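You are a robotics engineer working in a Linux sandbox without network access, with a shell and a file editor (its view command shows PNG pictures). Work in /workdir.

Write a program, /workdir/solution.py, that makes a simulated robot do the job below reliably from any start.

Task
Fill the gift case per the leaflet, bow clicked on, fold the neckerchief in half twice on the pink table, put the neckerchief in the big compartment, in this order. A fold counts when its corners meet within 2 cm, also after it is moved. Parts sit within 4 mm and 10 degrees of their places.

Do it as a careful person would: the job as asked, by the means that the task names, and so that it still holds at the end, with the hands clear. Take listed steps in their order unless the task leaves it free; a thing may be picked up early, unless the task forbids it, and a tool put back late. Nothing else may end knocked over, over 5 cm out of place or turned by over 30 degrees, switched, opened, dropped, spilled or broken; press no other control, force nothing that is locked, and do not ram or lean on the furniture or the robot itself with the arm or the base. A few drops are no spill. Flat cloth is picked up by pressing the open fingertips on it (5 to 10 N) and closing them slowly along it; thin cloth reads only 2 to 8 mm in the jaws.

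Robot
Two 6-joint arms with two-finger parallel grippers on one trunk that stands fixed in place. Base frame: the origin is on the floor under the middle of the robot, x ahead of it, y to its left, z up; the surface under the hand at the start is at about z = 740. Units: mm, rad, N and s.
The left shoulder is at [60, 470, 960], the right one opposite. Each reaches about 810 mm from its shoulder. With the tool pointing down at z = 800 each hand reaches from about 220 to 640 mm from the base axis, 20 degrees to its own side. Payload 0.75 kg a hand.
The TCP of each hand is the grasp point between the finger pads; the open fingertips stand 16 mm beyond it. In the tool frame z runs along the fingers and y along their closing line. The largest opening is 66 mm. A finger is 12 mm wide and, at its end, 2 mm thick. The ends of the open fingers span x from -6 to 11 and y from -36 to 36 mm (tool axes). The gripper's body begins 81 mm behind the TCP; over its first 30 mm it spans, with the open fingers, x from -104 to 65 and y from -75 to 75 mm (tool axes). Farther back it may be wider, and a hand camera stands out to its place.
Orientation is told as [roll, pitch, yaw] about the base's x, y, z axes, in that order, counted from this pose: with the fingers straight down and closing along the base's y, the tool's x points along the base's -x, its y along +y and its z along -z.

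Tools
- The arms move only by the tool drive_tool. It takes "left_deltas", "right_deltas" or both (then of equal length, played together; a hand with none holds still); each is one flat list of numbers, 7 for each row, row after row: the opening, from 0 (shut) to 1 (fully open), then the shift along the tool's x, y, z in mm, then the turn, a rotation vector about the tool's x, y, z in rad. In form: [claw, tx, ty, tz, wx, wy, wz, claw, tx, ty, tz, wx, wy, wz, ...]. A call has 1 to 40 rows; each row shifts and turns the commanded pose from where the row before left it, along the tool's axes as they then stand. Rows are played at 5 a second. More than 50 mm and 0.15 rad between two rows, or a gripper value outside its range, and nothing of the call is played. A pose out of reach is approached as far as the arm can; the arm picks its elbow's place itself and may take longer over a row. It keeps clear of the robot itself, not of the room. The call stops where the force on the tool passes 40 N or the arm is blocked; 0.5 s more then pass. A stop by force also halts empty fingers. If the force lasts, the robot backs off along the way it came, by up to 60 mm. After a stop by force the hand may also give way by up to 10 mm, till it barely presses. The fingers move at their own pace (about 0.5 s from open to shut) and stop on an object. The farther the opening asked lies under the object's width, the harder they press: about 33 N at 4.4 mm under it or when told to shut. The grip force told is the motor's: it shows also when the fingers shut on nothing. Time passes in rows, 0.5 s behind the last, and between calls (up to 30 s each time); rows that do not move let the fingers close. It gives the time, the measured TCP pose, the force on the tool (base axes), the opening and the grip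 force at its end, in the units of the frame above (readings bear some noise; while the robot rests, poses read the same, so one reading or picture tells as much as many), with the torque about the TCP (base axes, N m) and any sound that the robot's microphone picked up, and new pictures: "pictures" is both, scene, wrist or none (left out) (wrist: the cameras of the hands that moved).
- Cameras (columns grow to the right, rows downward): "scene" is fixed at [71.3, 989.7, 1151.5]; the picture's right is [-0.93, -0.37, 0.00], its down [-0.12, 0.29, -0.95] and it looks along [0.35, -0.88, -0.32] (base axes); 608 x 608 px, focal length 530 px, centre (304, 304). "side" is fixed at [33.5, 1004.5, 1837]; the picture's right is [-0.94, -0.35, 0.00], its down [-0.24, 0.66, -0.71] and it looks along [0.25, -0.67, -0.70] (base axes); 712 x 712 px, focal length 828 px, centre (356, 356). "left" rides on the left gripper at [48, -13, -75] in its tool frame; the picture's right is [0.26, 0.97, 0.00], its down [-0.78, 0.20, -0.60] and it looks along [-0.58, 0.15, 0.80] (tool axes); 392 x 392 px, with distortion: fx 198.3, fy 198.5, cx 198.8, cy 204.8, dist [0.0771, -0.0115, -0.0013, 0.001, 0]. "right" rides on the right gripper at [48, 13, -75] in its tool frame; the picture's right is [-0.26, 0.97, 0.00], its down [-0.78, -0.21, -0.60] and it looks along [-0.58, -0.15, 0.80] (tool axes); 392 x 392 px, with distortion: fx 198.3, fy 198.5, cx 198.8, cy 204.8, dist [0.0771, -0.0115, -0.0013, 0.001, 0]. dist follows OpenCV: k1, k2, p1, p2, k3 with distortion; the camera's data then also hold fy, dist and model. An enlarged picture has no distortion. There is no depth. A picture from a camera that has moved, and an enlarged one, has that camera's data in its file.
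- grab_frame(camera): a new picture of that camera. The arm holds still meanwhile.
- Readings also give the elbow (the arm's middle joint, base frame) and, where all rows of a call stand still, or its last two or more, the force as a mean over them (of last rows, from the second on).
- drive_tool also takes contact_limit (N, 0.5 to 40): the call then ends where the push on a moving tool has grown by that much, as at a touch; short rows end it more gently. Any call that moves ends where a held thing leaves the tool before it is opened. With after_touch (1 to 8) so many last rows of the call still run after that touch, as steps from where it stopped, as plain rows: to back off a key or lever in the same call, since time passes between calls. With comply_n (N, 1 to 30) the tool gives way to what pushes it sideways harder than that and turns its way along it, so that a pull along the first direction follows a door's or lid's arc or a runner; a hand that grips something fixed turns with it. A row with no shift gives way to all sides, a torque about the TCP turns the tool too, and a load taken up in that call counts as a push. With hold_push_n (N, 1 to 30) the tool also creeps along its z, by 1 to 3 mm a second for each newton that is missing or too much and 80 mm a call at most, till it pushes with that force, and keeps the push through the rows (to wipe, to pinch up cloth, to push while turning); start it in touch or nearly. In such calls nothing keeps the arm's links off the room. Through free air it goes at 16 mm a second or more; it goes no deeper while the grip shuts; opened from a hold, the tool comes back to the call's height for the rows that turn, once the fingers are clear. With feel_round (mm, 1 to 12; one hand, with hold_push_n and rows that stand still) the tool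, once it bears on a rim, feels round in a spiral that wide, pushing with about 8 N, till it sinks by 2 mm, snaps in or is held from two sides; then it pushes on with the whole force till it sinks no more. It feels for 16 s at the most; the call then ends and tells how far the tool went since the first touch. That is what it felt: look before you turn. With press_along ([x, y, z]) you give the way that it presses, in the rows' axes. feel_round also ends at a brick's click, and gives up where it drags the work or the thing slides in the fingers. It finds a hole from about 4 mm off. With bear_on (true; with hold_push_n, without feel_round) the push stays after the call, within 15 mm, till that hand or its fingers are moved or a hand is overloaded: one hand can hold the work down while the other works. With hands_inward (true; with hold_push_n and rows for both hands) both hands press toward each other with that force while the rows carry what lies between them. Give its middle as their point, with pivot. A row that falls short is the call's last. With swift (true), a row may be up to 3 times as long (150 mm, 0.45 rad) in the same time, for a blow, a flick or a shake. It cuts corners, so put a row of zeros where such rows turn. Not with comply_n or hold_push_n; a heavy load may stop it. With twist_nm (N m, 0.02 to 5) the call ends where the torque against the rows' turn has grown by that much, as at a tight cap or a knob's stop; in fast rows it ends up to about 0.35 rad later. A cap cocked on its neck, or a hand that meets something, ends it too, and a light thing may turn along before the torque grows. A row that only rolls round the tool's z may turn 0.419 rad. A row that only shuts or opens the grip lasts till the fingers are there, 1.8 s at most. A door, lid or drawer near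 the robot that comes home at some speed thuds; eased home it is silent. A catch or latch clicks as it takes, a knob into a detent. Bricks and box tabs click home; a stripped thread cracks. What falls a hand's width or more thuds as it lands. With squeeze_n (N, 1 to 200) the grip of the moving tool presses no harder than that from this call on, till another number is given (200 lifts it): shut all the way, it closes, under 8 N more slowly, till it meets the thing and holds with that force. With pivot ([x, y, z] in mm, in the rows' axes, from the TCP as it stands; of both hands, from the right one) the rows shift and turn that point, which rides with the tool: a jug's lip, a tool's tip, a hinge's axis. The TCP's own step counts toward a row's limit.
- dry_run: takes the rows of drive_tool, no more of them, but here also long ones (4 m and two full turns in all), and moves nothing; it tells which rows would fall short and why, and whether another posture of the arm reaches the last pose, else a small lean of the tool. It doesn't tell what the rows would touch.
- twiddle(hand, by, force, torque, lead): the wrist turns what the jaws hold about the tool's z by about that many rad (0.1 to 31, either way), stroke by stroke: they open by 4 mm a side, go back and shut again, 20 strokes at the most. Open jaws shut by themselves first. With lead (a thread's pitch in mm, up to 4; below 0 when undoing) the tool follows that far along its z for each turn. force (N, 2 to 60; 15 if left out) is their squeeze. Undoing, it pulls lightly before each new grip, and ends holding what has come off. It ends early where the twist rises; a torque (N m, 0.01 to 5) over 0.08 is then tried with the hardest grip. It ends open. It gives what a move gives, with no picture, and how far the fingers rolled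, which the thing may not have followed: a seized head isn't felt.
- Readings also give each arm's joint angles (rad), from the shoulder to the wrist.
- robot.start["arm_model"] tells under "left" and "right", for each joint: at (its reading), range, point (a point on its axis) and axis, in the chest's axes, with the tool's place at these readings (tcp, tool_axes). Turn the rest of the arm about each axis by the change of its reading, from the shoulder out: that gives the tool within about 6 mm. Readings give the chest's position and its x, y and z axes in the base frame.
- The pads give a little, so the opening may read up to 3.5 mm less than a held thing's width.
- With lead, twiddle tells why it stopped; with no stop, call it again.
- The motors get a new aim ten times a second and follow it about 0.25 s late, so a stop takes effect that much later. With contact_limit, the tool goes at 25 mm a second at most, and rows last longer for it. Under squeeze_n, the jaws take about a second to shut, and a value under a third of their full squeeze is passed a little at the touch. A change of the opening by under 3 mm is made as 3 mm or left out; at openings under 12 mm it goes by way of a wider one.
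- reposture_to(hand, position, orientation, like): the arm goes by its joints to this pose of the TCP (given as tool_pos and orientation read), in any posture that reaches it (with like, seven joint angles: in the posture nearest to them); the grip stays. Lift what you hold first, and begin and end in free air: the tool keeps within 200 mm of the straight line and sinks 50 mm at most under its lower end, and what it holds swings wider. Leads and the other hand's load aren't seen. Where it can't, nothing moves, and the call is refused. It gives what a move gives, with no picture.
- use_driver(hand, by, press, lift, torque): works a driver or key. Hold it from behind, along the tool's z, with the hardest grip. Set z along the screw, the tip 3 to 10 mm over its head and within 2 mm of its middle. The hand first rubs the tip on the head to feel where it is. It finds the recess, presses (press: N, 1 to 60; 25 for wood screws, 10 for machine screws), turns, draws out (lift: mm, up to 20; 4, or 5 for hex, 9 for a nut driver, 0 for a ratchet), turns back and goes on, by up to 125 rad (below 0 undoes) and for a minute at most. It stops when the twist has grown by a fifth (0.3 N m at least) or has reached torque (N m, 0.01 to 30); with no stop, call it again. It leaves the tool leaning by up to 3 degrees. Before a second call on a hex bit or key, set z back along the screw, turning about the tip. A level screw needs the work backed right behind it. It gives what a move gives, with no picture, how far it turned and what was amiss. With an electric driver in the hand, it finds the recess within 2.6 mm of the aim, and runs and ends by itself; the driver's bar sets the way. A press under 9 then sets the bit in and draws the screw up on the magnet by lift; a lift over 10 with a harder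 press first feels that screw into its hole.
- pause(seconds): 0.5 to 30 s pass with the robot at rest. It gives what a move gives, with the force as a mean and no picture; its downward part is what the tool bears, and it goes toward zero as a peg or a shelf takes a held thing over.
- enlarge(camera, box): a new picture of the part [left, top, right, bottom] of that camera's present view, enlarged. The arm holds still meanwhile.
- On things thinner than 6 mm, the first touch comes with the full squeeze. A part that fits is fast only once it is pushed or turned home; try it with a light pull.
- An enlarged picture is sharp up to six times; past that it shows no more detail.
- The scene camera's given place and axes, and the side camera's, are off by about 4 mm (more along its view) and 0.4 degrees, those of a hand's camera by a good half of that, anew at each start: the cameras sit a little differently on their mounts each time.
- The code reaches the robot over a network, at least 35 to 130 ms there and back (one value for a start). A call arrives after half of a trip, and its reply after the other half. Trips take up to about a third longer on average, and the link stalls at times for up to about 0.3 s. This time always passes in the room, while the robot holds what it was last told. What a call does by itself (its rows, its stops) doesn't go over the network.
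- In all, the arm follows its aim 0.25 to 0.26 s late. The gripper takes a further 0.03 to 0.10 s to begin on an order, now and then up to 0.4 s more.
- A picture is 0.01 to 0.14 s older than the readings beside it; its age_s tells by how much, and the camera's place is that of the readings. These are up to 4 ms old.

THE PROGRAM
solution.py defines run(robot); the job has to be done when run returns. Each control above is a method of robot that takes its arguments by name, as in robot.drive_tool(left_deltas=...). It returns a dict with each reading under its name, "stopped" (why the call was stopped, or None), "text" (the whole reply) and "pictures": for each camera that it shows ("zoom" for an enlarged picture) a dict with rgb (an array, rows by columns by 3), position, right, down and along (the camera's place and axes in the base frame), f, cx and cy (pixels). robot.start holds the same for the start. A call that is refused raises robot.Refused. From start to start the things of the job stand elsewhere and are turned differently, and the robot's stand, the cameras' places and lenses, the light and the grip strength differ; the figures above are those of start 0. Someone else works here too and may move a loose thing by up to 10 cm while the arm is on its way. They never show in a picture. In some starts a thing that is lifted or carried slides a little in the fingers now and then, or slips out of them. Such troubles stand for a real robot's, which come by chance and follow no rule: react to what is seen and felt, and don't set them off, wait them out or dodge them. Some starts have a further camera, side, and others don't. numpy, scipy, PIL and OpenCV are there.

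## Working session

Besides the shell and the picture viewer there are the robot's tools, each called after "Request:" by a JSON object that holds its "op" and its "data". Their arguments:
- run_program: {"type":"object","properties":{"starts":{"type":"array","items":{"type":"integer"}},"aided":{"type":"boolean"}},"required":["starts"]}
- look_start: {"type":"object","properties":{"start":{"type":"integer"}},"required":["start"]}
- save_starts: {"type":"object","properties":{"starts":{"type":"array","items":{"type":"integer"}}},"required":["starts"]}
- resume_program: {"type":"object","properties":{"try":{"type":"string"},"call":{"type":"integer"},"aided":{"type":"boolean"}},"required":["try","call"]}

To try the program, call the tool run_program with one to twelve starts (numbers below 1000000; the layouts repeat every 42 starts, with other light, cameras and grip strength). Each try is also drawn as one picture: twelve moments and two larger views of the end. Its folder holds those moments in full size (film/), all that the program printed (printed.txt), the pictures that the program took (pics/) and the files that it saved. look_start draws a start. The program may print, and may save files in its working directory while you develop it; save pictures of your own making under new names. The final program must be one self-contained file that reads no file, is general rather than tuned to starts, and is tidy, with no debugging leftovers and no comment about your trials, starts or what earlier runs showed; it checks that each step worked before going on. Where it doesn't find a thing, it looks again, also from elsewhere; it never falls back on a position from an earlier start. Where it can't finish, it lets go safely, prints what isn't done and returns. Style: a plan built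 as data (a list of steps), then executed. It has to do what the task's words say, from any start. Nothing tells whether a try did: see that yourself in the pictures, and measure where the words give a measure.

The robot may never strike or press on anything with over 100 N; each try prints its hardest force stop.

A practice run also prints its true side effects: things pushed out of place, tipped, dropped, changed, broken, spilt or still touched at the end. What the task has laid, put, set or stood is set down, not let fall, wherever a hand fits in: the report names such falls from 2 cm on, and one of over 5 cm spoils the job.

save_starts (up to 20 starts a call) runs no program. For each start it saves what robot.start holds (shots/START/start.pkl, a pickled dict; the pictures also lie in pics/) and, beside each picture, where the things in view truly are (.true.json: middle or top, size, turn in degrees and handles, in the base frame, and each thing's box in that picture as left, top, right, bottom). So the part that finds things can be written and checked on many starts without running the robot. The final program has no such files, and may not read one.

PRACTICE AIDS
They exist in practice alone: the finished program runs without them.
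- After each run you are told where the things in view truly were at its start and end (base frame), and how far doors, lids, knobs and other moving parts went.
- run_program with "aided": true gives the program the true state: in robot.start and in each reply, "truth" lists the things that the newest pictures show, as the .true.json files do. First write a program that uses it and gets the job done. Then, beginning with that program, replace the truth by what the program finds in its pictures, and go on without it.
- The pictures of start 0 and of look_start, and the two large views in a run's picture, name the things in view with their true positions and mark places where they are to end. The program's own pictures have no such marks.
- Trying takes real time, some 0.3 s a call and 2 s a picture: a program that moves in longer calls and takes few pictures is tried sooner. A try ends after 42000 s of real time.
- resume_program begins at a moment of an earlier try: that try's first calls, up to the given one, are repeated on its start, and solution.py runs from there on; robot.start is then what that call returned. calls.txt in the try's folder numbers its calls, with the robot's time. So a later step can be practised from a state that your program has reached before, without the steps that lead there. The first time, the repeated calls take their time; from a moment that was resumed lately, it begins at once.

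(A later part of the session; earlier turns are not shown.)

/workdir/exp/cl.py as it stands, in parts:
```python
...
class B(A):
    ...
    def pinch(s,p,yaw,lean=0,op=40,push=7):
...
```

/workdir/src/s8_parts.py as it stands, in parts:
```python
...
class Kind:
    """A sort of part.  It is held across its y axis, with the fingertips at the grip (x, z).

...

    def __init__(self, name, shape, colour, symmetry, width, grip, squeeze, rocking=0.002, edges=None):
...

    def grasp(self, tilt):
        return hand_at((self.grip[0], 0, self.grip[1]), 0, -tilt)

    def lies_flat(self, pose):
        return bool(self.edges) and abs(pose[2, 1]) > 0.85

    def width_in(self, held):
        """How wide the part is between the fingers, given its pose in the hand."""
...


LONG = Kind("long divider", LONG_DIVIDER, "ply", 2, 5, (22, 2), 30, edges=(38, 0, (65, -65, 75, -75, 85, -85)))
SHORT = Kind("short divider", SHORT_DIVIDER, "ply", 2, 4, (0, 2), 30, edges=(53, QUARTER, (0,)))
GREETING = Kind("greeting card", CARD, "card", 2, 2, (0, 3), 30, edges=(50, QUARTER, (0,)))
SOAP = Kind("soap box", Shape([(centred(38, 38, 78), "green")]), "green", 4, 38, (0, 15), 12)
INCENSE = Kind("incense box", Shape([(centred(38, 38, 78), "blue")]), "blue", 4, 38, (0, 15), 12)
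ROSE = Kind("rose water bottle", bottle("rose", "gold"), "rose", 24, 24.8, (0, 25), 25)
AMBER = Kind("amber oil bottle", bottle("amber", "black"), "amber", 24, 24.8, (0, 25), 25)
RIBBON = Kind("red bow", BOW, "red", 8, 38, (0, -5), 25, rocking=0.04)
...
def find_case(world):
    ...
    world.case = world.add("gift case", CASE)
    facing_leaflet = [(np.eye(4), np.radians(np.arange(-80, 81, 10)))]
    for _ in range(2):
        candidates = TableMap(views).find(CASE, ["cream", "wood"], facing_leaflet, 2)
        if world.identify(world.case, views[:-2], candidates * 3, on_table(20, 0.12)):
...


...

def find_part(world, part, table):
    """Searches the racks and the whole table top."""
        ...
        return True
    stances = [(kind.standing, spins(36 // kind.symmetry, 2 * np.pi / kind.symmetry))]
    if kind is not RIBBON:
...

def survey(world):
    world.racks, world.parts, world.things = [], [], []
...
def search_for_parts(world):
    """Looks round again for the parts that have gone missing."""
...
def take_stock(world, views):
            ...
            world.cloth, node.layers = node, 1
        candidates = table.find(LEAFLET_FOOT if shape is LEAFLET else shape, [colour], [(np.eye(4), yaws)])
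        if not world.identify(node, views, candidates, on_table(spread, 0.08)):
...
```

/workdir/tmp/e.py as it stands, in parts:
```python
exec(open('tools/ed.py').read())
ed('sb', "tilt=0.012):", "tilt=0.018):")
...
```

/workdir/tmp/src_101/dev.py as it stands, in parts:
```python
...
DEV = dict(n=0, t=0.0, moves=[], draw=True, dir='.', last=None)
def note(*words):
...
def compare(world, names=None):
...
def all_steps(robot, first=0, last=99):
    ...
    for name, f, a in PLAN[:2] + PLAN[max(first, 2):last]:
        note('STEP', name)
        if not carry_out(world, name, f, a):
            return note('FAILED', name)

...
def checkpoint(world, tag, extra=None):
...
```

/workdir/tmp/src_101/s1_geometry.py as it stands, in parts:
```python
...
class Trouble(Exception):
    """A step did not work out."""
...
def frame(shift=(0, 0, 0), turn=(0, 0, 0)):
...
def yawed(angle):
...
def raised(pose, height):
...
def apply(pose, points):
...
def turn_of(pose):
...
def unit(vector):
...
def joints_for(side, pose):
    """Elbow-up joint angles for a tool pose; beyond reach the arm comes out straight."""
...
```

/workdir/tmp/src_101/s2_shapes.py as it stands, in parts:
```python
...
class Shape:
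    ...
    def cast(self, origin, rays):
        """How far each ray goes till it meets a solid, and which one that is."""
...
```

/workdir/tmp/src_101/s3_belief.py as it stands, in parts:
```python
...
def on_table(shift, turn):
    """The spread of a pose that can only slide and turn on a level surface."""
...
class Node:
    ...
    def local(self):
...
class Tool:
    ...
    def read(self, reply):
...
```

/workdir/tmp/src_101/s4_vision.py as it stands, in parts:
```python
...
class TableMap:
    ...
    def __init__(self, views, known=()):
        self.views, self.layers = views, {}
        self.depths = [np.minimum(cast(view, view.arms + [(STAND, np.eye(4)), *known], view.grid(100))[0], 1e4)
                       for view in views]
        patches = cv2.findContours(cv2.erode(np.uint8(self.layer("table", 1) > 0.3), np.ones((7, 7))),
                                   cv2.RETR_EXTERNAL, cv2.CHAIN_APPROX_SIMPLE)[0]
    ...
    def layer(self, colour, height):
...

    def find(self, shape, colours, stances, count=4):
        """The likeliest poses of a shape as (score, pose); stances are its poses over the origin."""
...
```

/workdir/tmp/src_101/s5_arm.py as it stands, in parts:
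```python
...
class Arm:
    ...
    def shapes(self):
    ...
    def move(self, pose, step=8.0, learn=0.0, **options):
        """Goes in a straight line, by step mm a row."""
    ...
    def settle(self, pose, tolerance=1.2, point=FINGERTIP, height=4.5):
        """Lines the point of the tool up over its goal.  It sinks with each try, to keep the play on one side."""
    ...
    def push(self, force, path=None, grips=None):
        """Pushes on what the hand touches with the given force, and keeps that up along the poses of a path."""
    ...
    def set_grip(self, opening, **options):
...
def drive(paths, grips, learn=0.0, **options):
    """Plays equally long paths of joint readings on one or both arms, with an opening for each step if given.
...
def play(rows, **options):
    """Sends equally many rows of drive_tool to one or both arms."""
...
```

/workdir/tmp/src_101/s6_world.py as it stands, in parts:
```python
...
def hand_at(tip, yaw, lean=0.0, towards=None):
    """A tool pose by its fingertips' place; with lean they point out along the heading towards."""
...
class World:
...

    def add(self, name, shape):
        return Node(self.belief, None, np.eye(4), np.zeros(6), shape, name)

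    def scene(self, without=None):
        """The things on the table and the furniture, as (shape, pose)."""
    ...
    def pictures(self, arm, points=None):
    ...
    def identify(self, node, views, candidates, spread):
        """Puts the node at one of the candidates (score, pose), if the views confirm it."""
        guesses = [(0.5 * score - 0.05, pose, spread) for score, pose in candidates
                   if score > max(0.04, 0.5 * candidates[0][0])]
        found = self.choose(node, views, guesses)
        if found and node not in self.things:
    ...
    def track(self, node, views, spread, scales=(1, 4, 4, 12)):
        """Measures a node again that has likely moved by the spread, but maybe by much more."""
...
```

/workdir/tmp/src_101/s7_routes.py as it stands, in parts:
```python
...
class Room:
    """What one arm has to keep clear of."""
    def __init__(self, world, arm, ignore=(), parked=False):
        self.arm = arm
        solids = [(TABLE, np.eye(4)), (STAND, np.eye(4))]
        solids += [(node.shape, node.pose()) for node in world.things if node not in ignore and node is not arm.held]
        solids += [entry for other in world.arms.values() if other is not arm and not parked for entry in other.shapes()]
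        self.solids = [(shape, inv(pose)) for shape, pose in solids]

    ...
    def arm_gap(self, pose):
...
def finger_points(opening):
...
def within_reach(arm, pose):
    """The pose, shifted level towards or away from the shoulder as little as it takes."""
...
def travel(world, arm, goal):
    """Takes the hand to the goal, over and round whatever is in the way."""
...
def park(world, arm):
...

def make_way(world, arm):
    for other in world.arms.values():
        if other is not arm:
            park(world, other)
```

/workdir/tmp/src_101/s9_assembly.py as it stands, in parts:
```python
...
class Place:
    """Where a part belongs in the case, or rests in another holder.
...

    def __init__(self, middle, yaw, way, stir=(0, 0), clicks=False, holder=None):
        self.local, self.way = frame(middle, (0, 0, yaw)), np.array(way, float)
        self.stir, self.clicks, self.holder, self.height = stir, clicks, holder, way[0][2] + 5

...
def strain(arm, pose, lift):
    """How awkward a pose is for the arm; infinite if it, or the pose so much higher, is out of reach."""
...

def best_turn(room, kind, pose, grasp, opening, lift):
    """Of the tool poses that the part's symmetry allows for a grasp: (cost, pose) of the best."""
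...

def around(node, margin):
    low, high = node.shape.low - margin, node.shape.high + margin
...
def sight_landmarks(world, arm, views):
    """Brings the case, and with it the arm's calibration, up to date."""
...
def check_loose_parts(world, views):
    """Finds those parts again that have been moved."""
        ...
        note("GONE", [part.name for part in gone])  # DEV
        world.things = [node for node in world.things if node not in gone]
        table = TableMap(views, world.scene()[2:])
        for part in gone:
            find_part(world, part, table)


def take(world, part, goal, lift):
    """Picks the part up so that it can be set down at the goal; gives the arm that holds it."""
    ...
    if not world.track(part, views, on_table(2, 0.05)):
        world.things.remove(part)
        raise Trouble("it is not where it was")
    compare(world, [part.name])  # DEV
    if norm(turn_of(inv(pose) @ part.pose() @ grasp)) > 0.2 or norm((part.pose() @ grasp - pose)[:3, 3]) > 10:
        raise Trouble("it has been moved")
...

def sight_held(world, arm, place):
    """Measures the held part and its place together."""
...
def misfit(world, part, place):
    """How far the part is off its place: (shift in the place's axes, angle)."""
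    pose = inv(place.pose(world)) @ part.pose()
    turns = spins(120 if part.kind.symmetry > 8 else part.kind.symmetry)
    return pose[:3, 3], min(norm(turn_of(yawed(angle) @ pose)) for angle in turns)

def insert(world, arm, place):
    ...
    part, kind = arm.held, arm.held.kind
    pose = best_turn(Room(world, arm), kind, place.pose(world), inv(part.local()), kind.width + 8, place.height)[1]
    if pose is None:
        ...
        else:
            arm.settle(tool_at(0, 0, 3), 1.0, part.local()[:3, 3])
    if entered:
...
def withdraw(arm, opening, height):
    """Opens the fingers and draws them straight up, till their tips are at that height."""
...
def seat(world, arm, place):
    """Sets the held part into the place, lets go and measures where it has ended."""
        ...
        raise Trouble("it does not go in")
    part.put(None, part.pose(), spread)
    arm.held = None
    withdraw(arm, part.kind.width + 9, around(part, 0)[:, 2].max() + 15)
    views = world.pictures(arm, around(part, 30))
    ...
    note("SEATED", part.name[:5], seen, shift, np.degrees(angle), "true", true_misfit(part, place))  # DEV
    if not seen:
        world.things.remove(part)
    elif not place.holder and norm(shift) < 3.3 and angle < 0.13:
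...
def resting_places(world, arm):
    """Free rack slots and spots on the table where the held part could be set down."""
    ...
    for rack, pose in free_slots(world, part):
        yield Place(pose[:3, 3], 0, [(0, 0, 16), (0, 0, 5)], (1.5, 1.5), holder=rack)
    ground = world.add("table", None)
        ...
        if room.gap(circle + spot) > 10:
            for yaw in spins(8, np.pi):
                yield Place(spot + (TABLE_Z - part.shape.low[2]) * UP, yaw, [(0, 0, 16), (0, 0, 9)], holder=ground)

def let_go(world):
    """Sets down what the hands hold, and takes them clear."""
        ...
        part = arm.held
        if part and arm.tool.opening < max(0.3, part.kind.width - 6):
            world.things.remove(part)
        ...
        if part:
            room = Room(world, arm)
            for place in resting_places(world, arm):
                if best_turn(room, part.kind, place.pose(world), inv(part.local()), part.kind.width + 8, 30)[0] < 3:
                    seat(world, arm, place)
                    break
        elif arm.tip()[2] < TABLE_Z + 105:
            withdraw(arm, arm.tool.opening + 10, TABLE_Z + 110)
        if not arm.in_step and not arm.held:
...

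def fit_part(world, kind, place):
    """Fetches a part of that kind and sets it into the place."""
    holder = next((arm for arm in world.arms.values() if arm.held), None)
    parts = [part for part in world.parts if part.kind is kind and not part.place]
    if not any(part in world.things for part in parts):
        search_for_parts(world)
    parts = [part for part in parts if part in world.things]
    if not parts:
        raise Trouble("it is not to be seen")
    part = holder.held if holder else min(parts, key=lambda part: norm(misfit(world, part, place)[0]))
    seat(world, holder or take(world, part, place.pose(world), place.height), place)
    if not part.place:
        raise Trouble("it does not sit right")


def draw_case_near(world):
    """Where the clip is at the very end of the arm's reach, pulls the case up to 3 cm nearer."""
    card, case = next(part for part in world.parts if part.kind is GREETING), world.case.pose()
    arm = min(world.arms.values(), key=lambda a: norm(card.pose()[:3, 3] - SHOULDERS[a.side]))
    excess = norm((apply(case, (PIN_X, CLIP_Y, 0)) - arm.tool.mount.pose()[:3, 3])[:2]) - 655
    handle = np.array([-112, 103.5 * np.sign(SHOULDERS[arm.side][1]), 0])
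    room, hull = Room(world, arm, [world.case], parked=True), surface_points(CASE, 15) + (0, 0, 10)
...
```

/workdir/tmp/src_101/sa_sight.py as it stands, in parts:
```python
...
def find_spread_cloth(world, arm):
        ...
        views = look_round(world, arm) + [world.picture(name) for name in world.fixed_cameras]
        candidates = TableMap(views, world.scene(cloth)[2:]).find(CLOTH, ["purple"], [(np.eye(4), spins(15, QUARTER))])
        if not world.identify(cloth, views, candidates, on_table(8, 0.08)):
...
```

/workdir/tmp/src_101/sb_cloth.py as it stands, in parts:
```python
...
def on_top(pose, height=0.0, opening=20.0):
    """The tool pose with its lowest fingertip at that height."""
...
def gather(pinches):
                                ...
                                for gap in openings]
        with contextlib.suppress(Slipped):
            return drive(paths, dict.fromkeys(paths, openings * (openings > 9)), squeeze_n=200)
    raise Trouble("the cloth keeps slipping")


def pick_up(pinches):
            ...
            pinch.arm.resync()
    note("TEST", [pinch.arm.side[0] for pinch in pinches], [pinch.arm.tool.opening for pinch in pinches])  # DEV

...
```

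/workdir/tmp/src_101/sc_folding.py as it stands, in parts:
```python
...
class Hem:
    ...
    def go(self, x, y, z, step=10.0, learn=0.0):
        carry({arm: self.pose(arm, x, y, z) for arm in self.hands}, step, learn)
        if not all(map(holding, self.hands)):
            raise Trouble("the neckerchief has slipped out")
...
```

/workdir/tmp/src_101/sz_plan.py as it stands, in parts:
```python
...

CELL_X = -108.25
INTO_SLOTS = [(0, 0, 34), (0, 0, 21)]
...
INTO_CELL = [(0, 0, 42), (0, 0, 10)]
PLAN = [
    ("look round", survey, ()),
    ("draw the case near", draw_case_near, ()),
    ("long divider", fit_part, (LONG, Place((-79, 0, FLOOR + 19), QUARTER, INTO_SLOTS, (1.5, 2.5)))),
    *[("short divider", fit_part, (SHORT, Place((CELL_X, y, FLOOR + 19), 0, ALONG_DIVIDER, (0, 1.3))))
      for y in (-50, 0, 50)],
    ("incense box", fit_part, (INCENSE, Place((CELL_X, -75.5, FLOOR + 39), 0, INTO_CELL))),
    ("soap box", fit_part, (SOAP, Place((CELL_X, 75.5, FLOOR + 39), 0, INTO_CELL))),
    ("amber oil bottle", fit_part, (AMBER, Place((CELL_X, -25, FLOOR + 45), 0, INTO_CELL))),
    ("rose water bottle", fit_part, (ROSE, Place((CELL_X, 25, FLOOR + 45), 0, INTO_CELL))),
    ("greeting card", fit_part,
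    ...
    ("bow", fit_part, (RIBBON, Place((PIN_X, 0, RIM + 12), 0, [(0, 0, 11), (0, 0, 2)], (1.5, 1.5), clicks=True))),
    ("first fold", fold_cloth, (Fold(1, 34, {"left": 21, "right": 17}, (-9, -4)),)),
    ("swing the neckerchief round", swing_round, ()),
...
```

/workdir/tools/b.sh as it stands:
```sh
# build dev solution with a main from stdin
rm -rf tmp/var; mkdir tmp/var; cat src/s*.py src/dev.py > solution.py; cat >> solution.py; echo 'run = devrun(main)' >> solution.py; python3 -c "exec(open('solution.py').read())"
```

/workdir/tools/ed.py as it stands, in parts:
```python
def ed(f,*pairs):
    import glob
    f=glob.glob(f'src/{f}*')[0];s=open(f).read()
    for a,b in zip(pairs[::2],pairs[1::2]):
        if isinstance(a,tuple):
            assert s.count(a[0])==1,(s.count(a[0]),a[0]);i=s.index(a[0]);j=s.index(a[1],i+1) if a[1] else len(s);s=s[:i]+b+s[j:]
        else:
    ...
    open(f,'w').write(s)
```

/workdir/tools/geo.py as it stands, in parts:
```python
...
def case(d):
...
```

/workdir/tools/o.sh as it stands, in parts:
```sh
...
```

```bash
cd /workdir && python3 - <<'E'
exec(open('tools/ed.py').read())
ed('s8', '''    def grasp(self, tilt):
        return hand_at((self.grip[0], 0, self.grip[1]), 0, -tilt)

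''','', 'at the grip (x, z).','at the grip.',
'(22, 2)','(22, 0, 2)','4, (0, 2)','4, (0, 0, 2)','(0, 3)','(0, 0, 3)','"green", 4, 38, (0, 15)','"green", 4, 38, (0, 0, 15)','"blue", 4, 38, (0, 15)','"blue", 4, 38, (0, 0, 15)',
'"rose", 24, 24.8, (0, 25)','"rose", 24, 24.8, (0, 0, 25)','"amber", 24, 24.8, (0, 25)','"amber", 24, 24.8, (0, 0, 25)','(0, -5)','(0, 0, -5)',
('    stances = [(kind.standing', 'def survey'), '''    loose = table.find(kind.shape, [kind.colour], kind.standing, spins(36 // kind.symmetry, 2 * np.pi / kind.symmetry))
    if kind.symmetry in (4, 8):
        loose += [(score, pose @ yawed(np.pi / kind.symmetry)) for score, pose in loose[:1]]
    if kind is not RIBBON:
        loose += [(0.8 * score, pose) for score, pose in table.find(kind.shape, [kind.colour], kind.lying, spins(36))]
    loose = [(score, raised(pose, FLOOR * over_case(world, pose))) for score, pose in loose
             if all(norm(pose[:2, 3] - place[:2]) > 20 for place in taken)]
    return world.identify(part, table.views, loose, on_table(5, 0.3 if kind.symmetry == 4 else 0.12))


''',
'def find_part(world', '''def over_case(world, pose):
    return (abs(inv(world.case.pose()) @ pose)[:2, 3] < CASE.high[:2]).all()


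def find_part(world''',
'''    facing_leaflet = [(np.eye(4), np.radians(np.arange(-80, 81, 10)))]
''','''    facing_leaflet = np.radians(np.arange(-80, 81, 10))
''', '["cream", "wood"], facing_leaflet, 2)', '["cream", "wood"], np.eye(4), facing_leaflet, 2)',
'[colour], [(np.eye(4), yaws)])','[colour], np.eye(4), yaws)')
ed('s6','''        guesses = [(0.5 * score - 0.05, pose, spread) for score, pose in candidates
                   if score > max(0.04, 0.5 * candidates[0][0])]
''','''        least = max([0.04] + [0.5 * score for score, _ in candidates])
        guesses = [(0.5 * score - 0.05, pose, spread) for score, pose in candidates if score > least]
''',
'    def scene(self','''    def forget(self, node):
        self.things = [thing for thing in self.things if thing is not node]

    def scene(self''')
ed('s4',('        self.depths = [np.minimum','        patches = cv2.findC'),'''        casts = [cast(view, view.arms + [(STAND, np.eye(4)), *known], view.grid(100)) for view in views]
        self.depths = [np.where(colour == "cream", 1e4, np.minimum(depth, 1e4)) for depth, _, _, colour in casts]
''',
('    def find(self, shape',''),'''    def find(self, shape, colours, stance, yaws, count=4):
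        """The likeliest poses of a shape as (score, pose); the stance is its pose over the origin."""
        half = int(shape.radius / self.CELL) + 5
        steps, top = np.arange(-half, half + 1) * self.CELL, apply(stance, shape.points)[:, 2].max()
        slices, found, best = [], [], []
        for height, colour in itertools.product([h for h in (1, 14, 30, 54) if h < top], colours):
            grid = np.stack(np.meshgrid(steps, steps, [max(height, top - 2) if top < 14 else height], indexing="ij"), -1)
            distances = shape.distances(apply(inv(stance), grid.reshape(-1, 3)))
            distance = distances[:, shape.colours == colour].min(1).reshape(len(steps), -1)
            inside, around = distance < 1, (distance > 6) & (distance < 20)
            if inside.any():
                slices.append((self.layer(colour, height), np.float32(inside / inside.sum() - 0.7 * around / around.sum())))
        for yaw in yaws:
            spin = cv2.getRotationMatrix2D((half, half), np.degrees(yaw), 1)
            scores = sum(cv2.filter2D(layer, -1, cv2.warpAffine(kernel, spin, kernel.shape),
                                      borderType=cv2.BORDER_CONSTANT) for layer, kernel in slices)
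            scores *= self.top / len(slices)
            for _ in range(count):
                i, j = np.unravel_index(scores.argmax(), scores.shape)
                found.append((scores[i, j], frame((self.XS[i], self.YS[j], TABLE_Z), (0, 0, yaw)) @ stance))
                scores[max(i - 6, 0):i + 7, max(j - 6, 0):j + 7] = -1
        for score, pose in sorted(found, key=lambda entry: -entry[0]):
            if all(norm(pose[:3, 3] - other[:3, 3]) > 25 or pose[:3, 2] @ other[:3, 2] < -0.9 for _, other in best):
                best.append((score, pose))
        return best[:count]
''')
ed('s7','''        solids = [(TABLE, np.eye(4)), (STAND, np.eye(4))]
''','''        solids = [(shape, np.eye(4)) for shape in (TABLE, STAND) if shape not in ignore]
''','''        solids += [entry for other in world.arms.values() if other is not arm and not parked for entry in other.shapes()]
''','''        if world.other(arm).held or not parked:
            solids += world.other(arm).shapes()
''', ('def make_way',''),'''def make_way(world, arm):
    if not world.other(arm).held:
        park(world, world.other(arm))
''')
ed('s6','    def add(self, name','''    def other(self, arm):
        return next(other for other in self.arms.values() if other is not arm)

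    def add(self, name''')
ed('s9','''    def __init__(self, middle, yaw, way, stir=(0, 0), clicks=False, holder=None):
        self.local, self.way = frame(middle, (0, 0, yaw)), np.array(way, float)
''','''    def __init__(self, local, way, stir=(0, 0), clicks=False, holder=None):
        self.local, self.way = local, np.array(way, float)
''',
('def best_turn','def around'),'''def best_turn(room, kind, pose, grasp, slack, lift):
    """Of the tool poses that the part's symmetry allows for a grasp: (cost, pose) of the best."""
    options = [pose @ yawed(angle) @ grasp for angle in spins(kind.symmetry)]
    best, points = (np.inf, None), finger_points(kind.width_in(inv(grasp)) + slack)
    for cost, option in sorted(((strain(room.arm, o, lift), o) for o in options), key=lambda entry: entry[0]):
        if cost >= best[0]:
            break
        gap = min(room.gap(apply(option, points), 15), room.arm_gap(option) - 6)
        if gap > 1 and cost + 2 / gap < best[0]:
            best = cost + 2 / gap, option
    return best


def plan_grasp(world, part, goal, lift):
    """The best (arm, tool pose) to take a part so that it can be set down at the goal."""
    kind, start, best = part.kind, part.pose(), (np.inf, None, None)
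    for arm in [arm for arm in world.arms.values() if not arm.held]:
        room, later = Room(world, arm, [part], parked=True), Room(world, arm, [part, world.other(arm)])
        for tilt in np.radians(sorted(range(-150, 151, 5), key=abs)):
            grasp = hand_at(kind.grip, 0, -tilt)
            leans = [np.arccos(np.clip(-(pose @ grasp)[2, 2], -1, 1)) for pose in (start, goal) if pose[2, 2] > 0.9]
            if sum(leans) < best[0]:
                setting = best_turn(later, kind, goal, grasp, 8, lift)[0]
                if setting < best[0]:
                    taking, pose = best_turn(room, kind, start, grasp, 18, 25)
                    if setting + taking < best[0]:
                        best = setting + taking, arm, pose
    note("PLAN", part.name, best[0])  # DEV
    return best[1:]


def plan_edge_grasp(world, part):
    """The best (arm, tool pose) to take a plate that lies flat."""
    kind, options = part.kind, [(np.inf, None, None)]
    for arm in world.arms.values():
        room = Room(world, arm, [part, TABLE], parked=True)
        for x, flip, lean in itertools.product(kind.edges[2], spins(2), np.linspace(-0.6, 0.6, 9)):
            grasp = inv(kind.lying) @ on_top(hand_at((x, 0, 0), kind.edges[1] + flip, lean), 2)
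            cost, pose = best_turn(room, kind, part.pose(), grasp, 18, 25)
            options.append((cost, arm, pose))
    return min(options, key=lambda option: option[0])[1:]


''',
'        world.things = [node for node in world.things if node not in gone]\n','        for part in gone:\n            world.forget(part)\n',
('def take(world','def sight_held'),'''def take(world, part, arm, pose):
    """Picks the part up with the hand at that pose, or takes it over from the other hand."""
    if arm is None:
        raise Trouble("no way to grasp it")
    note("take", part.name, arm.side, np.degrees(joints_for(arm.side, pose)), np.degrees(np.arccos(-pose[2, 2])))  # DEV
    kind, grasp, giver = part.kind, inv(part.pose()) @ pose, world.other(arm)
    width, back = kind.width_in(inv(grasp)), unit(UP - pose[2, 1] * pose[:3, 1])
    clear = ((apply(part.pose(), part.shape.points) - apply(pose, FINGERTIP)) @ back).max() + 14
    make_way(world, arm)
    arm.grip = min(width + 18, FULL_OPENING)
    travel(world, arm, within_reach(arm, frame(back * max(clear + 25, TABLE_Z + 135 - pose[2, 3])) @ pose))
    views = world.pictures(arm)
    sight_landmarks(world, arm, views)
    check_loose_parts(world, views)
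    if part not in world.things or norm((part.pose() @ grasp - pose)[:3, 3]) > 8:
        raise Trouble("it has been moved")
    travel(world, arm, within_reach(arm, frame(back * clear) @ pose))
    views = world.pictures(arm, around(part, 25))
    sight_landmarks(world, arm, views)
    if not world.track(part, views, (1.5, 1.5, 1.5, 0.03, 0.03, 0.02) if giver.held else on_table(2, 0.05)):
        world.forget(part)
        raise Trouble("it is not where it was")
    compare(world, [part.name])  # DEV
    if norm(turn_of(inv(pose) @ part.pose() @ grasp)) > 0.2 or norm((part.pose() @ grasp - pose)[:3, 3]) > 10:
        raise Trouble("it has been moved")
    pose = part.pose() @ grasp
    arm.settle(frame(back * (clear - 9)) @ pose, 1.6)
    arm.settle(pose, 1.5, height=1.5)
    if kind.lies_flat(part.pose()):
        arm.move(raised(pose, -3), step=3)
        arm.push(-3 * UP)
    arm.set_grip(0, squeeze_n=kind.squeeze)
    note("gripped", arm.tool.opening, arm.squeeze, arm.force)  # DEV
    if abs(arm.tool.opening - width + 1) > 4.5 or arm.tool.opening < 0.3:
        arm.set_grip(min(width + 18, FULL_OPENING))
        arm.move(within_reach(arm, frame(back * clear) @ pose))
        raise Trouble("the fingers missed it")
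    held = inv(grasp)
    held[[0, 2], 3] = (inv(arm.pose()) @ part.pose())[[0, 2], 3]
    part.put(arm.tool, held, kind.slip + (0.5, 0.25, 0.5, 0.013, 0.015, 0.013))
    part.place, arm.held = None, part
    if giver.held:
        giver.held = None
        giver.set_grip(FULL_OPENING)
        giver.move(giver.pose() @ frame((0, 0, -50)))
        park(world, giver)
    else:
        arm.move(raised(arm.pose(), 20))


def hold_out(world, arm):
    """Turns a plate that is held by its edges half way up, so that the other hand can take it by its faces."""
    grasp = inv(arm.held.local())

    def cost(pose):
        return strain(arm, pose @ grasp, 40) + sum(strain(world.other(arm), pose @ hand_at((0, 0, 0), yaw), 40)
                                                   for yaw in spins(2))

    offers = [frame((340, 0, TABLE_Z + 160), (0, 0, yaw)) @ frame(turn=(roll, 0, 0))
              for yaw in spins(18) for roll in (0.78, -0.78)]
    travel(world, arm, min(offers, key=cost) @ grasp)


''',
'''    """How far the part is off its place: (shift in the place's axes, angle)."""''','''    """How far the part is off its place: (shift, angle)."""''',
'    return pose[:3, 3], min(norm','    return place.local[:3, :3] @ pose[:3, 3], min(norm',
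'inv(part.local()), kind.width + 8, place.height)','inv(part.local()), 8, place.height)',
'''    part.put(None, part.pose(), spread)
    arm.held = None
    withdraw(arm, part.kind.width + 9,''','''    width, arm.held = part.kind.width_in(part.local()), None
    part.put(None, part.pose(), spread)
    withdraw(arm, width + 9,''',
'''    if not seen:
        world.things.remove(part)''','''    if not seen:
        world.forget(part)''',
'Place(pose[:3, 3], 0, [','Place(pose, [',
('            for yaw in spins(8, np.pi):','def let_go'),'''            for stance, yaw in itertools.product((part.kind.standing, raised(part.kind.lying, 3)), spins(16)):
                yield Place(frame(spot + TABLE_Z * UP, (0, 0, yaw)) @ stance, [(0, 0, 16), (0, 0, 9)], holder=ground)


''',
'''            world.things.remove(part)
            part = arm.held = None
        if part:
''','''            world.forget(part)
            part = arm.held = None
        if part:
            make_way(world, arm)
''','max(0.3, part.kind.width - 6)','max(0.3, part.kind.width_in(part.local()) - 6)','inv(part.local()), part.kind.width + 8, 30)','inv(part.local()), 8, 30)',
('def fit_part','def draw_case'),'''def fit_part(world, kind, place):
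    """Fetches a part of that kind and sets it into the place."""
    parts = [part for part in world.parts if part.kind is kind and not part.place]
    if not any(part in world.things for part in parts):
        search_for_parts(world)
    parts = [part for part in parts if part in world.things]
    if not parts:
        raise Trouble("it is not to be seen")
    part = min(parts, key=lambda part: norm(misfit(world, part, place)[0]))
    if kind.lies_flat(part.pose()):
        arm, pose = plan_edge_grasp(world, part)
        take(world, part, arm, pose)
        hold_out(world, arm)
    arm, pose = plan_grasp(world, part, place.pose(world), place.height)
    take(world, part, arm, pose)
    seat(world, arm, place)
    if not part.place:
        raise Trouble("it does not sit right")


''')
ed('sz','Place((-79, 0, FLOOR + 19), QUARTER, ','Place(in_case(-79, 0, 19, QUARTER), ','Place((CELL_X, y, FLOOR + 19), 0, ','Place(in_case(CELL_X, y, 19), ',
'Place((CELL_X, -75.5, FLOOR + 39), 0, ','Place(in_case(CELL_X, -75.5, 39), ','Place((CELL_X, 75.5, FLOOR + 39), 0, ','Place(in_case(CELL_X, 75.5, 39), ',
'Place((CELL_X, -25, FLOOR + 45), 0, ','Place(in_case(CELL_X, -25, 45), ','Place((CELL_X, 25, FLOOR + 45), 0, ','Place(in_case(CELL_X, 25, 45), ',
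('    ("greeting card"','    ("first fold'),'''    ("greeting card", fit_part, (GREETING, Place(in_case(PIN_X, CLIP_Y, 53, QUARTER), INTO_CLIP, (1.5, 0)))),
    ("bow", fit_part, (RIBBON, Place(in_case(PIN_X, 0, 42), ONTO_PIN, (1.5, 1.5), clicks=True))),
''','PLAN = [','''INTO_CLIP = [(0, 0, 16), (0, 0, 5)]
ONTO_PIN = [(0, 0, 11), (0, 0, 2)]
PLAN = [''','CELL_X = -108.25','''def in_case(x, y, height, yaw=0.0):
    return frame((x, y, FLOOR + height), (0, 0, yaw))


CELL_X = -108.25''')
E
grep -n "parked" src/*.py
```

```text
src/s7_routes.py:10:    def __init__(self, world, arm, ignore=(), parked=False):
src/s7_routes.py:14:        if world.other(arm).held or not parked:
src/s9_assembly.py:57:        room, later = Room(world, arm, [part], parked=True), Room(world, arm, [part, world.other(arm)])
src/s9_assembly.py:75:        room = Room(world, arm, [part, TABLE], parked=True)
src/s9_assembly.py:266:    part, room = arm.held, Room(world, arm, parked=True)
src/s9_assembly.py:325:    room, hull = Room(world, arm, [world.case], parked=True), surface_points(CASE, 15) + (0, 0, 10)
src/sb_cloth.py:40:    way, room = sliding_way(world, goal), Room(world, arm, [world.cloth], parked=True)
src/sb_cloth.py:177:    rooms = {arm: Room(world, arm, [world.cloth], parked=True) for arm in world.arms.values()
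src/sc_folding.py:78:        room = Room(self.world, arm, [self.world.cloth], parked=True)
```

```bash
cd /workdir && sed -i 's/parked=True/alone=True/; s/parked=False/alone=False/' src/s*.py && python3 - <<'E'
exec(open('tools/ed.py').read())
ed('s7','if world.other(arm).held or not parked:','if not alone:')
ed('s9','room, later = Room(world, arm, [part], alone=True), Room(world, arm, [part, world.other(arm)])','room, later = (Room(world, arm, [part], alone) for alone in (not world.other(arm).held, True))',
('            room = Room(world, arm)\n            for place in resting','        elif arm.tip()'),'''            room = Room(world, arm)
            place = next((place for place in resting_places(world, arm)
                          if best_turn(room, part.kind, place.pose(world), inv(part.local()), 8, 30)[0] < 3), None)
            if place is None:
                raise Trouble("there is no room to set it down")
            seat(world, arm, place)
''')
ed('s4','[max(height, top - 2) if top < 14 else height]','[top / 2 if top < 14 else height]')
ed('sa','["purple"], [(np.eye(4), spins(15, QUARTER))])','["purple"], np.eye(4), spins(15, QUARTER))')
ed('sb','''        with contextlib.suppress(Slipped):
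            return drive(paths, dict.fromkeys(paths, openings * (openings > 9)), squeeze_n=200)
''','''        with contextlib.suppress(Slipped):
            drive(paths, dict.fromkeys(paths, openings * (openings > 9)), squeeze_n=200)
            note("SHUT", [(arm.tool.opening, arm.squeeze) for arm in paths])  # DEV
            return play(dict.fromkeys(paths, [[0] * 7] * 4), squeeze_n=15)
''','[pinch.arm.tool.opening for pinch in pinches])  # DEV','[(pinch.arm.tool.opening, pinch.arm.squeeze) for pinch in pinches])  # DEV')
ed('sc','if not all(map(holding, self.hands)):','if z > 30 and not all(map(holding, self.hands)):')
E
cat > tmp/full.py <<'E'
def main(robot):
    DEV.update(draw=False, checkpoints=True, shots=False)
    all_steps(robot)
E
cat > tmp/a.py <<'E'
def main(robot):
    DEV.update(draw=True, checkpoints=True, shots=False)
    globals()['TRIES'] = 2
    all_steps(robot, 0, 3)
E
python3 - <<'E'
exec(open('/workdir/tools/ed.py').read())
ed('dev',"        note('STEP', name)\n","        note('STEP', name)\n        checkpoint(world, 'step%d' % [id(s[2]) if s[2] else s[0] for s in PLAN].index(id(a) if a else name))\n")
E
cat tmp/a.py | sh tools/b.sh; python3 -m pyflakes solution.py; time python3 tools/tsurv.py runs/100_start0 runs/100_start11 | cut -c1-700
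```

```text
0 ERR gift  [  0.   0. -25.] 0; leaflet @[679. -20. 740.] -0; long ra @[415. 202. 740.] -0; short r @[285. 316. 740.] 0; necke [ 0.3 -0.8  0. ] 2; soap  [-0.2  1.3  0. ] 0; incen [0.6 1.3 0. ] -0; rose  [0.5 0.1 0. ] 0; amber [0.3 1.  0. ] 0; red b [0.6 0.6 0. ] 44; short [-0.1  0.3  0. ] 0; short [-0.   0.6  0. ] 0; short [-0.2  0.3  0. ] -0; greet [-0.4  1.2  0. ] -0; long  [0.1 0.7 0. ] -0 MISSING []
17s [  1.   6.  -2.   2. -19.  36.  -1.  -3.   2.   4.  -3.   0.]
0 ERR gift  [  0.   0. -25.] 0; leaflet @[663.  64. 740.] 18; long ra @[415. 202. 740.] 0; short r @[284. 316. 740.] 0; necke [ 0.3 -1.4  0. ] -18; soap  [0.3 0.7 0. ] -1; incen [0.2 1.6 0. ] -1; rose  [-0.5  0.8  0. ] 0; amber [0.4 0.8 0. ] 0; red b [0.6 1.  0. ] 44; short [-0.2  0.4  0. ] 0; short [-0.2  0.5  0. ] 0; short [-0.5  0.5  0. ] -0; greet [-0.7  1.1  0. ] -0; long  [-0.1  0.1  0. ] 0 MISSING []
14s [-20.  -5.  -3.  69. -15. 115.   3.  -0.   2.   8.   8.   0.]
python3.13: No module named pyflakes

real	0m37.160s
user	1m0.189s
sys	0m0.349s
```

Request:
{"op": "run_program", "data": {"starts": [30,72], "aided": true}}

```text
start 30: the program ran to its end; ended at 173 s after 109 calls; force stops 0; side effects: none; picture: runs/103_start30/film.png
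truly, at the start (base frame, mm): long divider middle [463.0, 245.0, 746.0], turned 1.0 degrees; short divider middle [285.0, 333.0, 765.0], turned -90.0 degrees; short divider middle [285.0, 297.0, 765.0], turned -90.0 degrees; short divider middle [285.0, 261.0, 765.0], turned -90.0 degrees; greeting card middle [285.0, 369.0, 767.0], turned 0.0 degrees; soap box middle [351.0, 388.0, 779.0], turned 21.0 degrees; rose water bottle middle [481.0, 294.0, 785.0], turned 11.0 degrees; amber oil bottle middle [444.0, 470.0, 785.0], turned 1.0 degrees; incense box middle [598.0, 331.0, 779.0], turned 117.0 degrees; red bow middle [584.0, 429.0, 752.0], turned -32.0 degrees; neckerchief middle [434.0, -299.0, 740.0], its own corners [[213.0, -204.0, 740.0], [339.0, -520.0, 740.0], [655.0, -394.0, 740.0], [529.0, -78.0, 740.0]], 100% lying open; pink table top [580.0, -70.0, 740.0], turned -90.0 degrees; big compartment top [447.0, 45.0, 746.0], turned -90.0 degrees; gift case middle [415.0, 45.0, 765.0], turned -90.0 degrees
truly, at the end (base frame, mm): long divider middle [316.0, 62.0, 765.0], turned 90.0 degrees; short divider middle [285.0, 333.0, 765.0], turned -90.0 degrees; short divider middle [285.0, 297.0, 765.0], turned -90.0 degrees; short divider middle [285.0, 261.0, 765.0], turned -90.0 degrees; greeting card middle [285.0, 369.0, 767.0], turned 0.0 degrees; soap box middle [351.0, 388.0, 779.0], turned 21.0 degrees; rose water bottle middle [481.0, 294.0, 785.0], turned 11.0 degrees; amber oil bottle middle [444.0, 470.0, 785.0], turned 1.0 degrees; incense box middle [598.0, 331.0, 779.0], turned 117.0 degrees; red bow middle [584.0, 429.0, 752.0], turned -32.0 degrees; neckerchief middle [434.0, -299.0, 740.0], its own corners [[213.0, -204.0, 740.0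], [339.0, -520.0, 740.0], [655.0, -394.0, 740.0], [529.0, -78.0, 740.0]], 100% lying open; pink table top [580.0, -70.0, 740.0], turned -90.0 degrees; big compartment top [426.0, 63.0, 746.0], turned -90.0 degrees; gift case middle [395.0, 63.0, 765.0], turned -90.0 degrees; gift case leaflet middle [765.0, 31.0, 873.0], turned -109.0 degrees

start 72: the program ran to its end; ended at 180 s after 114 calls; force stops 0; side effects: none; picture: runs/103_start72/film.png
truly, at the start (base frame, mm): long divider middle [463.0, 245.0, 746.0], turned 1.0 degrees; short divider middle [285.0, 333.0, 765.0], turned -90.0 degrees; short divider middle [285.0, 297.0, 765.0], turned -90.0 degrees; short divider middle [285.0, 261.0, 765.0], turned -90.0 degrees; greeting card middle [285.0, 369.0, 767.0], turned 0.0 degrees; soap box middle [351.0, 388.0, 779.0], turned 21.0 degrees; rose water bottle middle [481.0, 294.0, 785.0], turned 11.0 degrees; amber oil bottle middle [444.0, 470.0, 785.0], turned 1.0 degrees; incense box middle [598.0, 331.0, 779.0], turned 117.0 degrees; red bow middle [584.0, 429.0, 752.0], turned -32.0 degrees; neckerchief middle [434.0, -299.0, 740.0], its own corners [[213.0, -204.0, 740.0], [339.0, -520.0, 740.0], [655.0, -394.0, 740.0], [529.0, -78.0, 740.0]], 100% lying open; pink table top [580.0, -70.0, 740.0], turned -90.0 degrees; big compartment top [447.0, 45.0, 746.0], turned -90.0 degrees; gift case middle [415.0, 45.0, 765.0], turned -90.0 degrees
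truly, at the end (base frame, mm): long divider middle [315.0, 62.0, 765.0], turned 90.0 degrees; short divider middle [285.0, 333.0, 765.0], turned -90.0 degrees; short divider middle [285.0, 297.0, 765.0], turned -90.0 degrees; short divider middle [285.0, 261.0, 765.0], turned -90.0 degrees; greeting card middle [285.0, 369.0, 767.0], turned 0.0 degrees; soap box middle [351.0, 388.0, 779.0], turned 21.0 degrees; rose water bottle middle [481.0, 294.0, 785.0], turned 11.0 degrees; amber oil bottle middle [444.0, 470.0, 785.0], turned 1.0 degrees; incense box middle [598.0, 331.0, 779.0], turned 117.0 degrees; red bow middle [584.0, 429.0, 752.0], turned -32.0 degrees; neckerchief middle [434.0, -299.0, 740.0], its own corners [[213.0, -204.0, 740.0], [339.0, -520.0, 740.0], [655.0, -394.0, 740.0], [529.0, -78.0, 740.0]], 100% lying open; pink table top [580.0, -70.0, 740.0], turned -90.0 degrees; big compartment top [426.0, 63.0, 746.0], turned -90.0 degrees; gift case middle [394.0, 63.0, 765.0], turned -90.0 degrees; gift case leaflet middle [765.0, 31.0, 873.0], turned -109.0 degrees
```

```bash
cd /workdir && sh tools/o.sh 'long d|PLAN|take|grip|held|ERR long|SEATED|TROUBLE|STOP|misfit|RETRY' 150
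```

```text
== runs/103_start30
47 candidate long divider [461.8 257.2 759. ] 0.10 0.26
47 candidate long divider [482.3 257.3 759. ] 0.06 0.22
47 candidate long divider [435.2 256.9 759. ] 0.06 0.18
47 candidate long divider [461.4 241.7 746.5] 0.17 0.70
47 candidate long divider [461.1 241.6 746.5] 0.17 0.79
47 candidate long divider [489.  242.  746.5] 0.12 0.47
47 candidate long divider [487.2 242.  746.5] 0.12 0.47
76 STEP long divider
79 take long divider left [-26.4  47.1  75.9   5.1  49.4 -30.1] 8.59
85 candidate long divider [460.5 242.6 746.5] -0.00 0.83
85 ERR long  [0.2 0.7 0.5] 0 MISSING []
94 gripped 36.80 32.90 [-1.6  1.2  9.2]
104 PLAN long divider 1.79
104 take long divider right [ 43.4  48.2  54.1  46.1  82.9 -20.7] 45.70
111 candidate long divider [341.5  -4.3 894.7] -0.00 0.81
111 ERR long  [0.7 0.  0.7] -0 MISSING []
115 gripped 3.80 33.30 [ 3.8  1.8 -0.7]
129 candidate long divider [311.9  61.4 809.7] -0.00 0.88
129 held [ 0.3  0.2 -0.4  0.3  0.3  0.1]
129 ERR long  [ 0.1 -0.7  0.7] 0 MISSING []
138 RETRY long divider
141 candidate long divider [313.1  64.1 810.9] -0.00 0.88
141 held [ 0.   0.1  0.6  0.3 -2.4  0.1]
141 ERR long  [0.3 0.4 0.9] 0 MISSING []
149 candidate long divider [312.6  64.2 788.8] -0.00 0.88
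149 held [-0.3  0.1  1.7  0.3 -5.6  0. ]
149 ERR long  [-0.3 -0.1  0.8] 0 MISSING []
149 misfit [-0.3  3.9 23.8] 3.97
149 RETRY long divider
158 candidate long divider [313.5  60.4 808. ] -0.00 0.88
158 held [-0.6  0.1  4.8  0.2 -9.4  0.1]
158 ERR long  [-0.3  0.   1. ] -0 MISSING []
167 candidate long divider [312.2  59.5 786.4] -0.00 0.87
167 held [-0.6  0.2  5.2  0.1 -9.8  0.2]
167 ERR long  [0.6 1.1 0.4] 0 MISSING []
167 misfit [-0.4  0.1 21.4] 0.14
172 candidate long divider [312.4  59.7 765.3] -0.00 0.91
172 SEATED long  True [-0.1  0.1  0.3] 0.30 true [ 0. -1.  0.] yaw 90.0 tilt 0 case [395.0, 63.0] -90.0
== runs/103_start72
49 candidate long divider [459.2 255.5 759. ] 0.11 0.27
49 candidate long divider [478.2 255.9 759. ] 0.07 0.24
49 candidate long divider [435.4 255.4 759. ] 0.07 0.21
49 candidate long divider [459.3 240.  746.5] 0.17 0.68
49 candidate long divider [459.1 240.  746.5] 0.17 0.77
49 candidate long divider [487.3 240.4 746.5] 0.12 0.44
49 candidate long divider [482.8 240.3 746.5] 0.12 0.48
79 STEP long divider
82 take long divider left [-26.7  47.   76.3   5.2  49.2 -30.4] 8.59
88 candidate long divider [458.3 241.3 746.5] -0.00 0.77
88 ERR long  [0.  0.2 0.5] 0 MISSING []
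96 gripped 37.00 24.40 [ 0.2 -0.1  9.5]
105 PLAN long divider 1.80
105 take long divider right [ 43.5  48.4  53.5  46.   83.6 -20. ] 45.65
112 candidate long divider [335.1  -1.2 899.5] -0.00 0.81
112 ERR long  [-0.2 -0.2  0.5] -0 MISSING []
116 gripped 3.90 23.60 [ 3.6  1.8 -0.4]
131 candidate long divider [311.2  60.  810.3] -0.00 0.87
131 held [-0.   0.1 -0.9  0.3 -0.   0.1]
131 ERR long  [ 0.  -0.6  1.3] -0 MISSING []
141 candidate long divider [310.   63.7 788.3] -0.00 0.88
141 held [-0.4  0.1  0.1  0.3 -3.5 -0. ]
141 ERR long  [-0.2 -0.5  0.3] 0 MISSING []
141 misfit [-1.2  3.5 23.3] 3.96
141 RETRY long divider
145 candidate long divider [311.2  59.7 810.9] -0.00 0.88
145 held [-0.4  0.1  0.5  0.3 -3.9  0. ]
145 ERR long  [0.1 0.4 0.9] -0 MISSING []
156 candidate long divider [309.3  62.1 785.6] -0.00 0.85
156 held [-0.8  0.1  1.9  0.4 -9.2  0.1]
156 ERR long  [0.4 0.4 0.6] -0 MISSING []
156 misfit [-1.6  3.4 20.6] 5.45
156 RETRY long divider
165 candidate long divider [310.4  57.6 809.1] -0.00 0.79
165 held [ -1.3   0.1   3.2   0.2 -10.3   0. ]
165 ERR long  [0.5 0.9 1.1] 0 MISSING []
174 candidate long divider [310.   58.3 785.8] -0.00 0.82
174 held [ -1.    0.1   2.5   0.2 -10.7   0. ]
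174 ERR long  [0.4 0.9 0.8] 0 MISSING []
174 misfit [-0.6 -0.1 20.8] 0.40
179 candidate long divider [309.8  58.1 765.6] -0.00 0.85
179 SEATED long  True [-0.5  0.4  0.6] 0.12 true [ 0. -1.  0.] yaw 90.0 tilt 0 case [394.0, 63.0] -90.0
```

```bash
cd /workdir && for s in 30 72; do awk '$1>=126' runs/103_start$s/out.txt | grep -E "settle|entered|RETRY|misfit|gift case"; done; for f in runs/0{21,22,64}*/out.txt; do echo $f $(grep RETRY $f | cut -d' ' -f3 | uniq -c | tr -s ' \n' ' '); done; grep -h -A30 "STEP long" runs/064_start{0,49,53}/out.txt | grep -E "settle|entered|misfit"
```

```text
129 candidate gift case [391.8  60.8 740. ] -0.00 0.87
132 settle 1 [-0.1  0.4  1.3] [ 1.9 -3.5 -2.5]
138 entered [-0.4  1.7  4.8] [-2.9 -5.3  3.4]
138 RETRY long divider
141 candidate gift case [391.8  60.5 740. ] -0.00 0.87
143 settle 0 [-0.2 -0.7  0.8] [ 2.9 -1.5 -0.1]
149 entered [-0.4  2.6  3.9] [-2.7 -7.   3.9]
149 candidate gift case [391.8  60.3 740. ] -0.00 0.87
149 misfit [-0.3  3.9 23.8] 3.97
149 RETRY long divider
158 candidate gift case [391.7  60.3 740. ] -0.00 0.91
161 settle 1 [0.2 0.9 0.5] [-0.2  0.3 -3. ]
167 entered [-0.4 -0.7  0.6] [-1.8 -3.9  0.7]
167 candidate gift case [391.5  59.7 740. ] -0.00 0.89
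167 misfit [-0.4  0.1 21.4] 0.14
172 candidate gift case [391.6  59.7 740. ] -0.00 0.89
131 candidate gift case [390.1  60.4 740. ] -0.00 0.82
134 settle 2 [ 0.1 -0.5  0.5] [-1.7  1.7  0.9]
141 entered [-0.7  1.5  2.9] [-3.7 -5.9  2. ]
141 candidate gift case [390.1  60.2 740. ] -0.00 0.81
141 misfit [-1.2  3.5 23.3] 3.96
141 RETRY long divider
145 candidate gift case [390.1  60.3 740. ] -0.00 0.83
150 settle 3 [-0.4 -0.4 -0.4] [ 3.3 -3.8  2.3]
156 entered [-1.4  0.8  0.7] [-3.8 -7.5  2. ]
156 candidate gift case [389.9  59.1 740. ] -0.00 0.79
156 misfit [-1.6  3.4 20.6] 5.45
156 RETRY long divider
165 candidate gift case [389.9  59.1 740. ] -0.00 0.84
167 settle 1 [ 0.3 -0.9  0.8] [-1.9 -0.5  0.4]
174 entered [-0.3 -0.7 -1.1] [-4.1 -6.4  0.7]
174 candidate gift case [389.6  58.8 740. ] -0.00 0.82
174 misfit [-0.6 -0.1 20.8] 0.40
179 candidate gift case [389.3  58.3 740. ] -0.00 0.86
runs/021_start11/out.txt
runs/021_start13/out.txt
runs/021_start21/out.txt
runs/021_start3/out.txt
runs/021_start5/out.txt
runs/021_start7/out.txt
runs/021_start8/out.txt
runs/021_start9/out.txt
runs/022_start11/out.txt 1 long 1 short
runs/022_start13/out.txt
runs/022_start21/out.txt 1 red
runs/022_start7/out.txt 1 red
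runs/022_start8/out.txt 1 long
runs/064_start0/out.txt 1 short 2 greeting
runs/064_start13/out.txt 1 greeting
runs/064_start21/out.txt 1 greeting
runs/064_start49/out.txt
runs/064_start5/out.txt 1 greeting
runs/064_start53/out.txt 1 long 2 short 4 greeting
84 settle 0 [ 0.7 -0.1 -0.4] [1.3 0.4 2.6]
86 settle 0 [-1.  -0.3  0.4] [ 1.  -2.7 -1.4]
96 settle 1 [-0.4  1.  -0.8] [3.1 7.1 1.7]
102 entered [ 0.9 -1.2 -1.7] [ 2.4 -3.8 -0.5]
102 misfit [-1.1 -0.4 19.5] 0.54
81 settle 0 [ 1.3 -0.5 -0.3] [-4.9 -6.8  2.5]
83 settle 1 [-0.  -0.1 -0.6] [ 0.7 -0.8  5.6]
92 settle 0 [ 0.1 -0.1  2. ] [-2.2  1.2  0.6]
99 entered [ 0.3  0.3 -1.9] [ 1.7 -3.  -2.5]
99 misfit [ 0.5  0.2 19.4] 0.72
118 settle 1 [ 0.3 -0.3  0.4] [-0.7 -1.7 -1.5]
78 settle 0 [-0.2 -1.  -0.4] [-4.9  1.  -0.2]
80 settle 1 [-1.2  0.9 -0.1] [ 4.9  5.9 -0.6]
89 settle 0 [ 0.4  0.  -0.9] [ 0.2  1.  -1.9]
96 entered [ 0.4 -0.1  0.7] [ 3.4 -4.7  0.7]
96 misfit [-0.  -0.6 23.3] 4.79
100 settle 0 [-0.   0.6  0.2] [-3.7 -0.9 -2.9]
106 entered [ 0.7 -0.5 -0.5] [ 1.1 -3.4  0.1]
```

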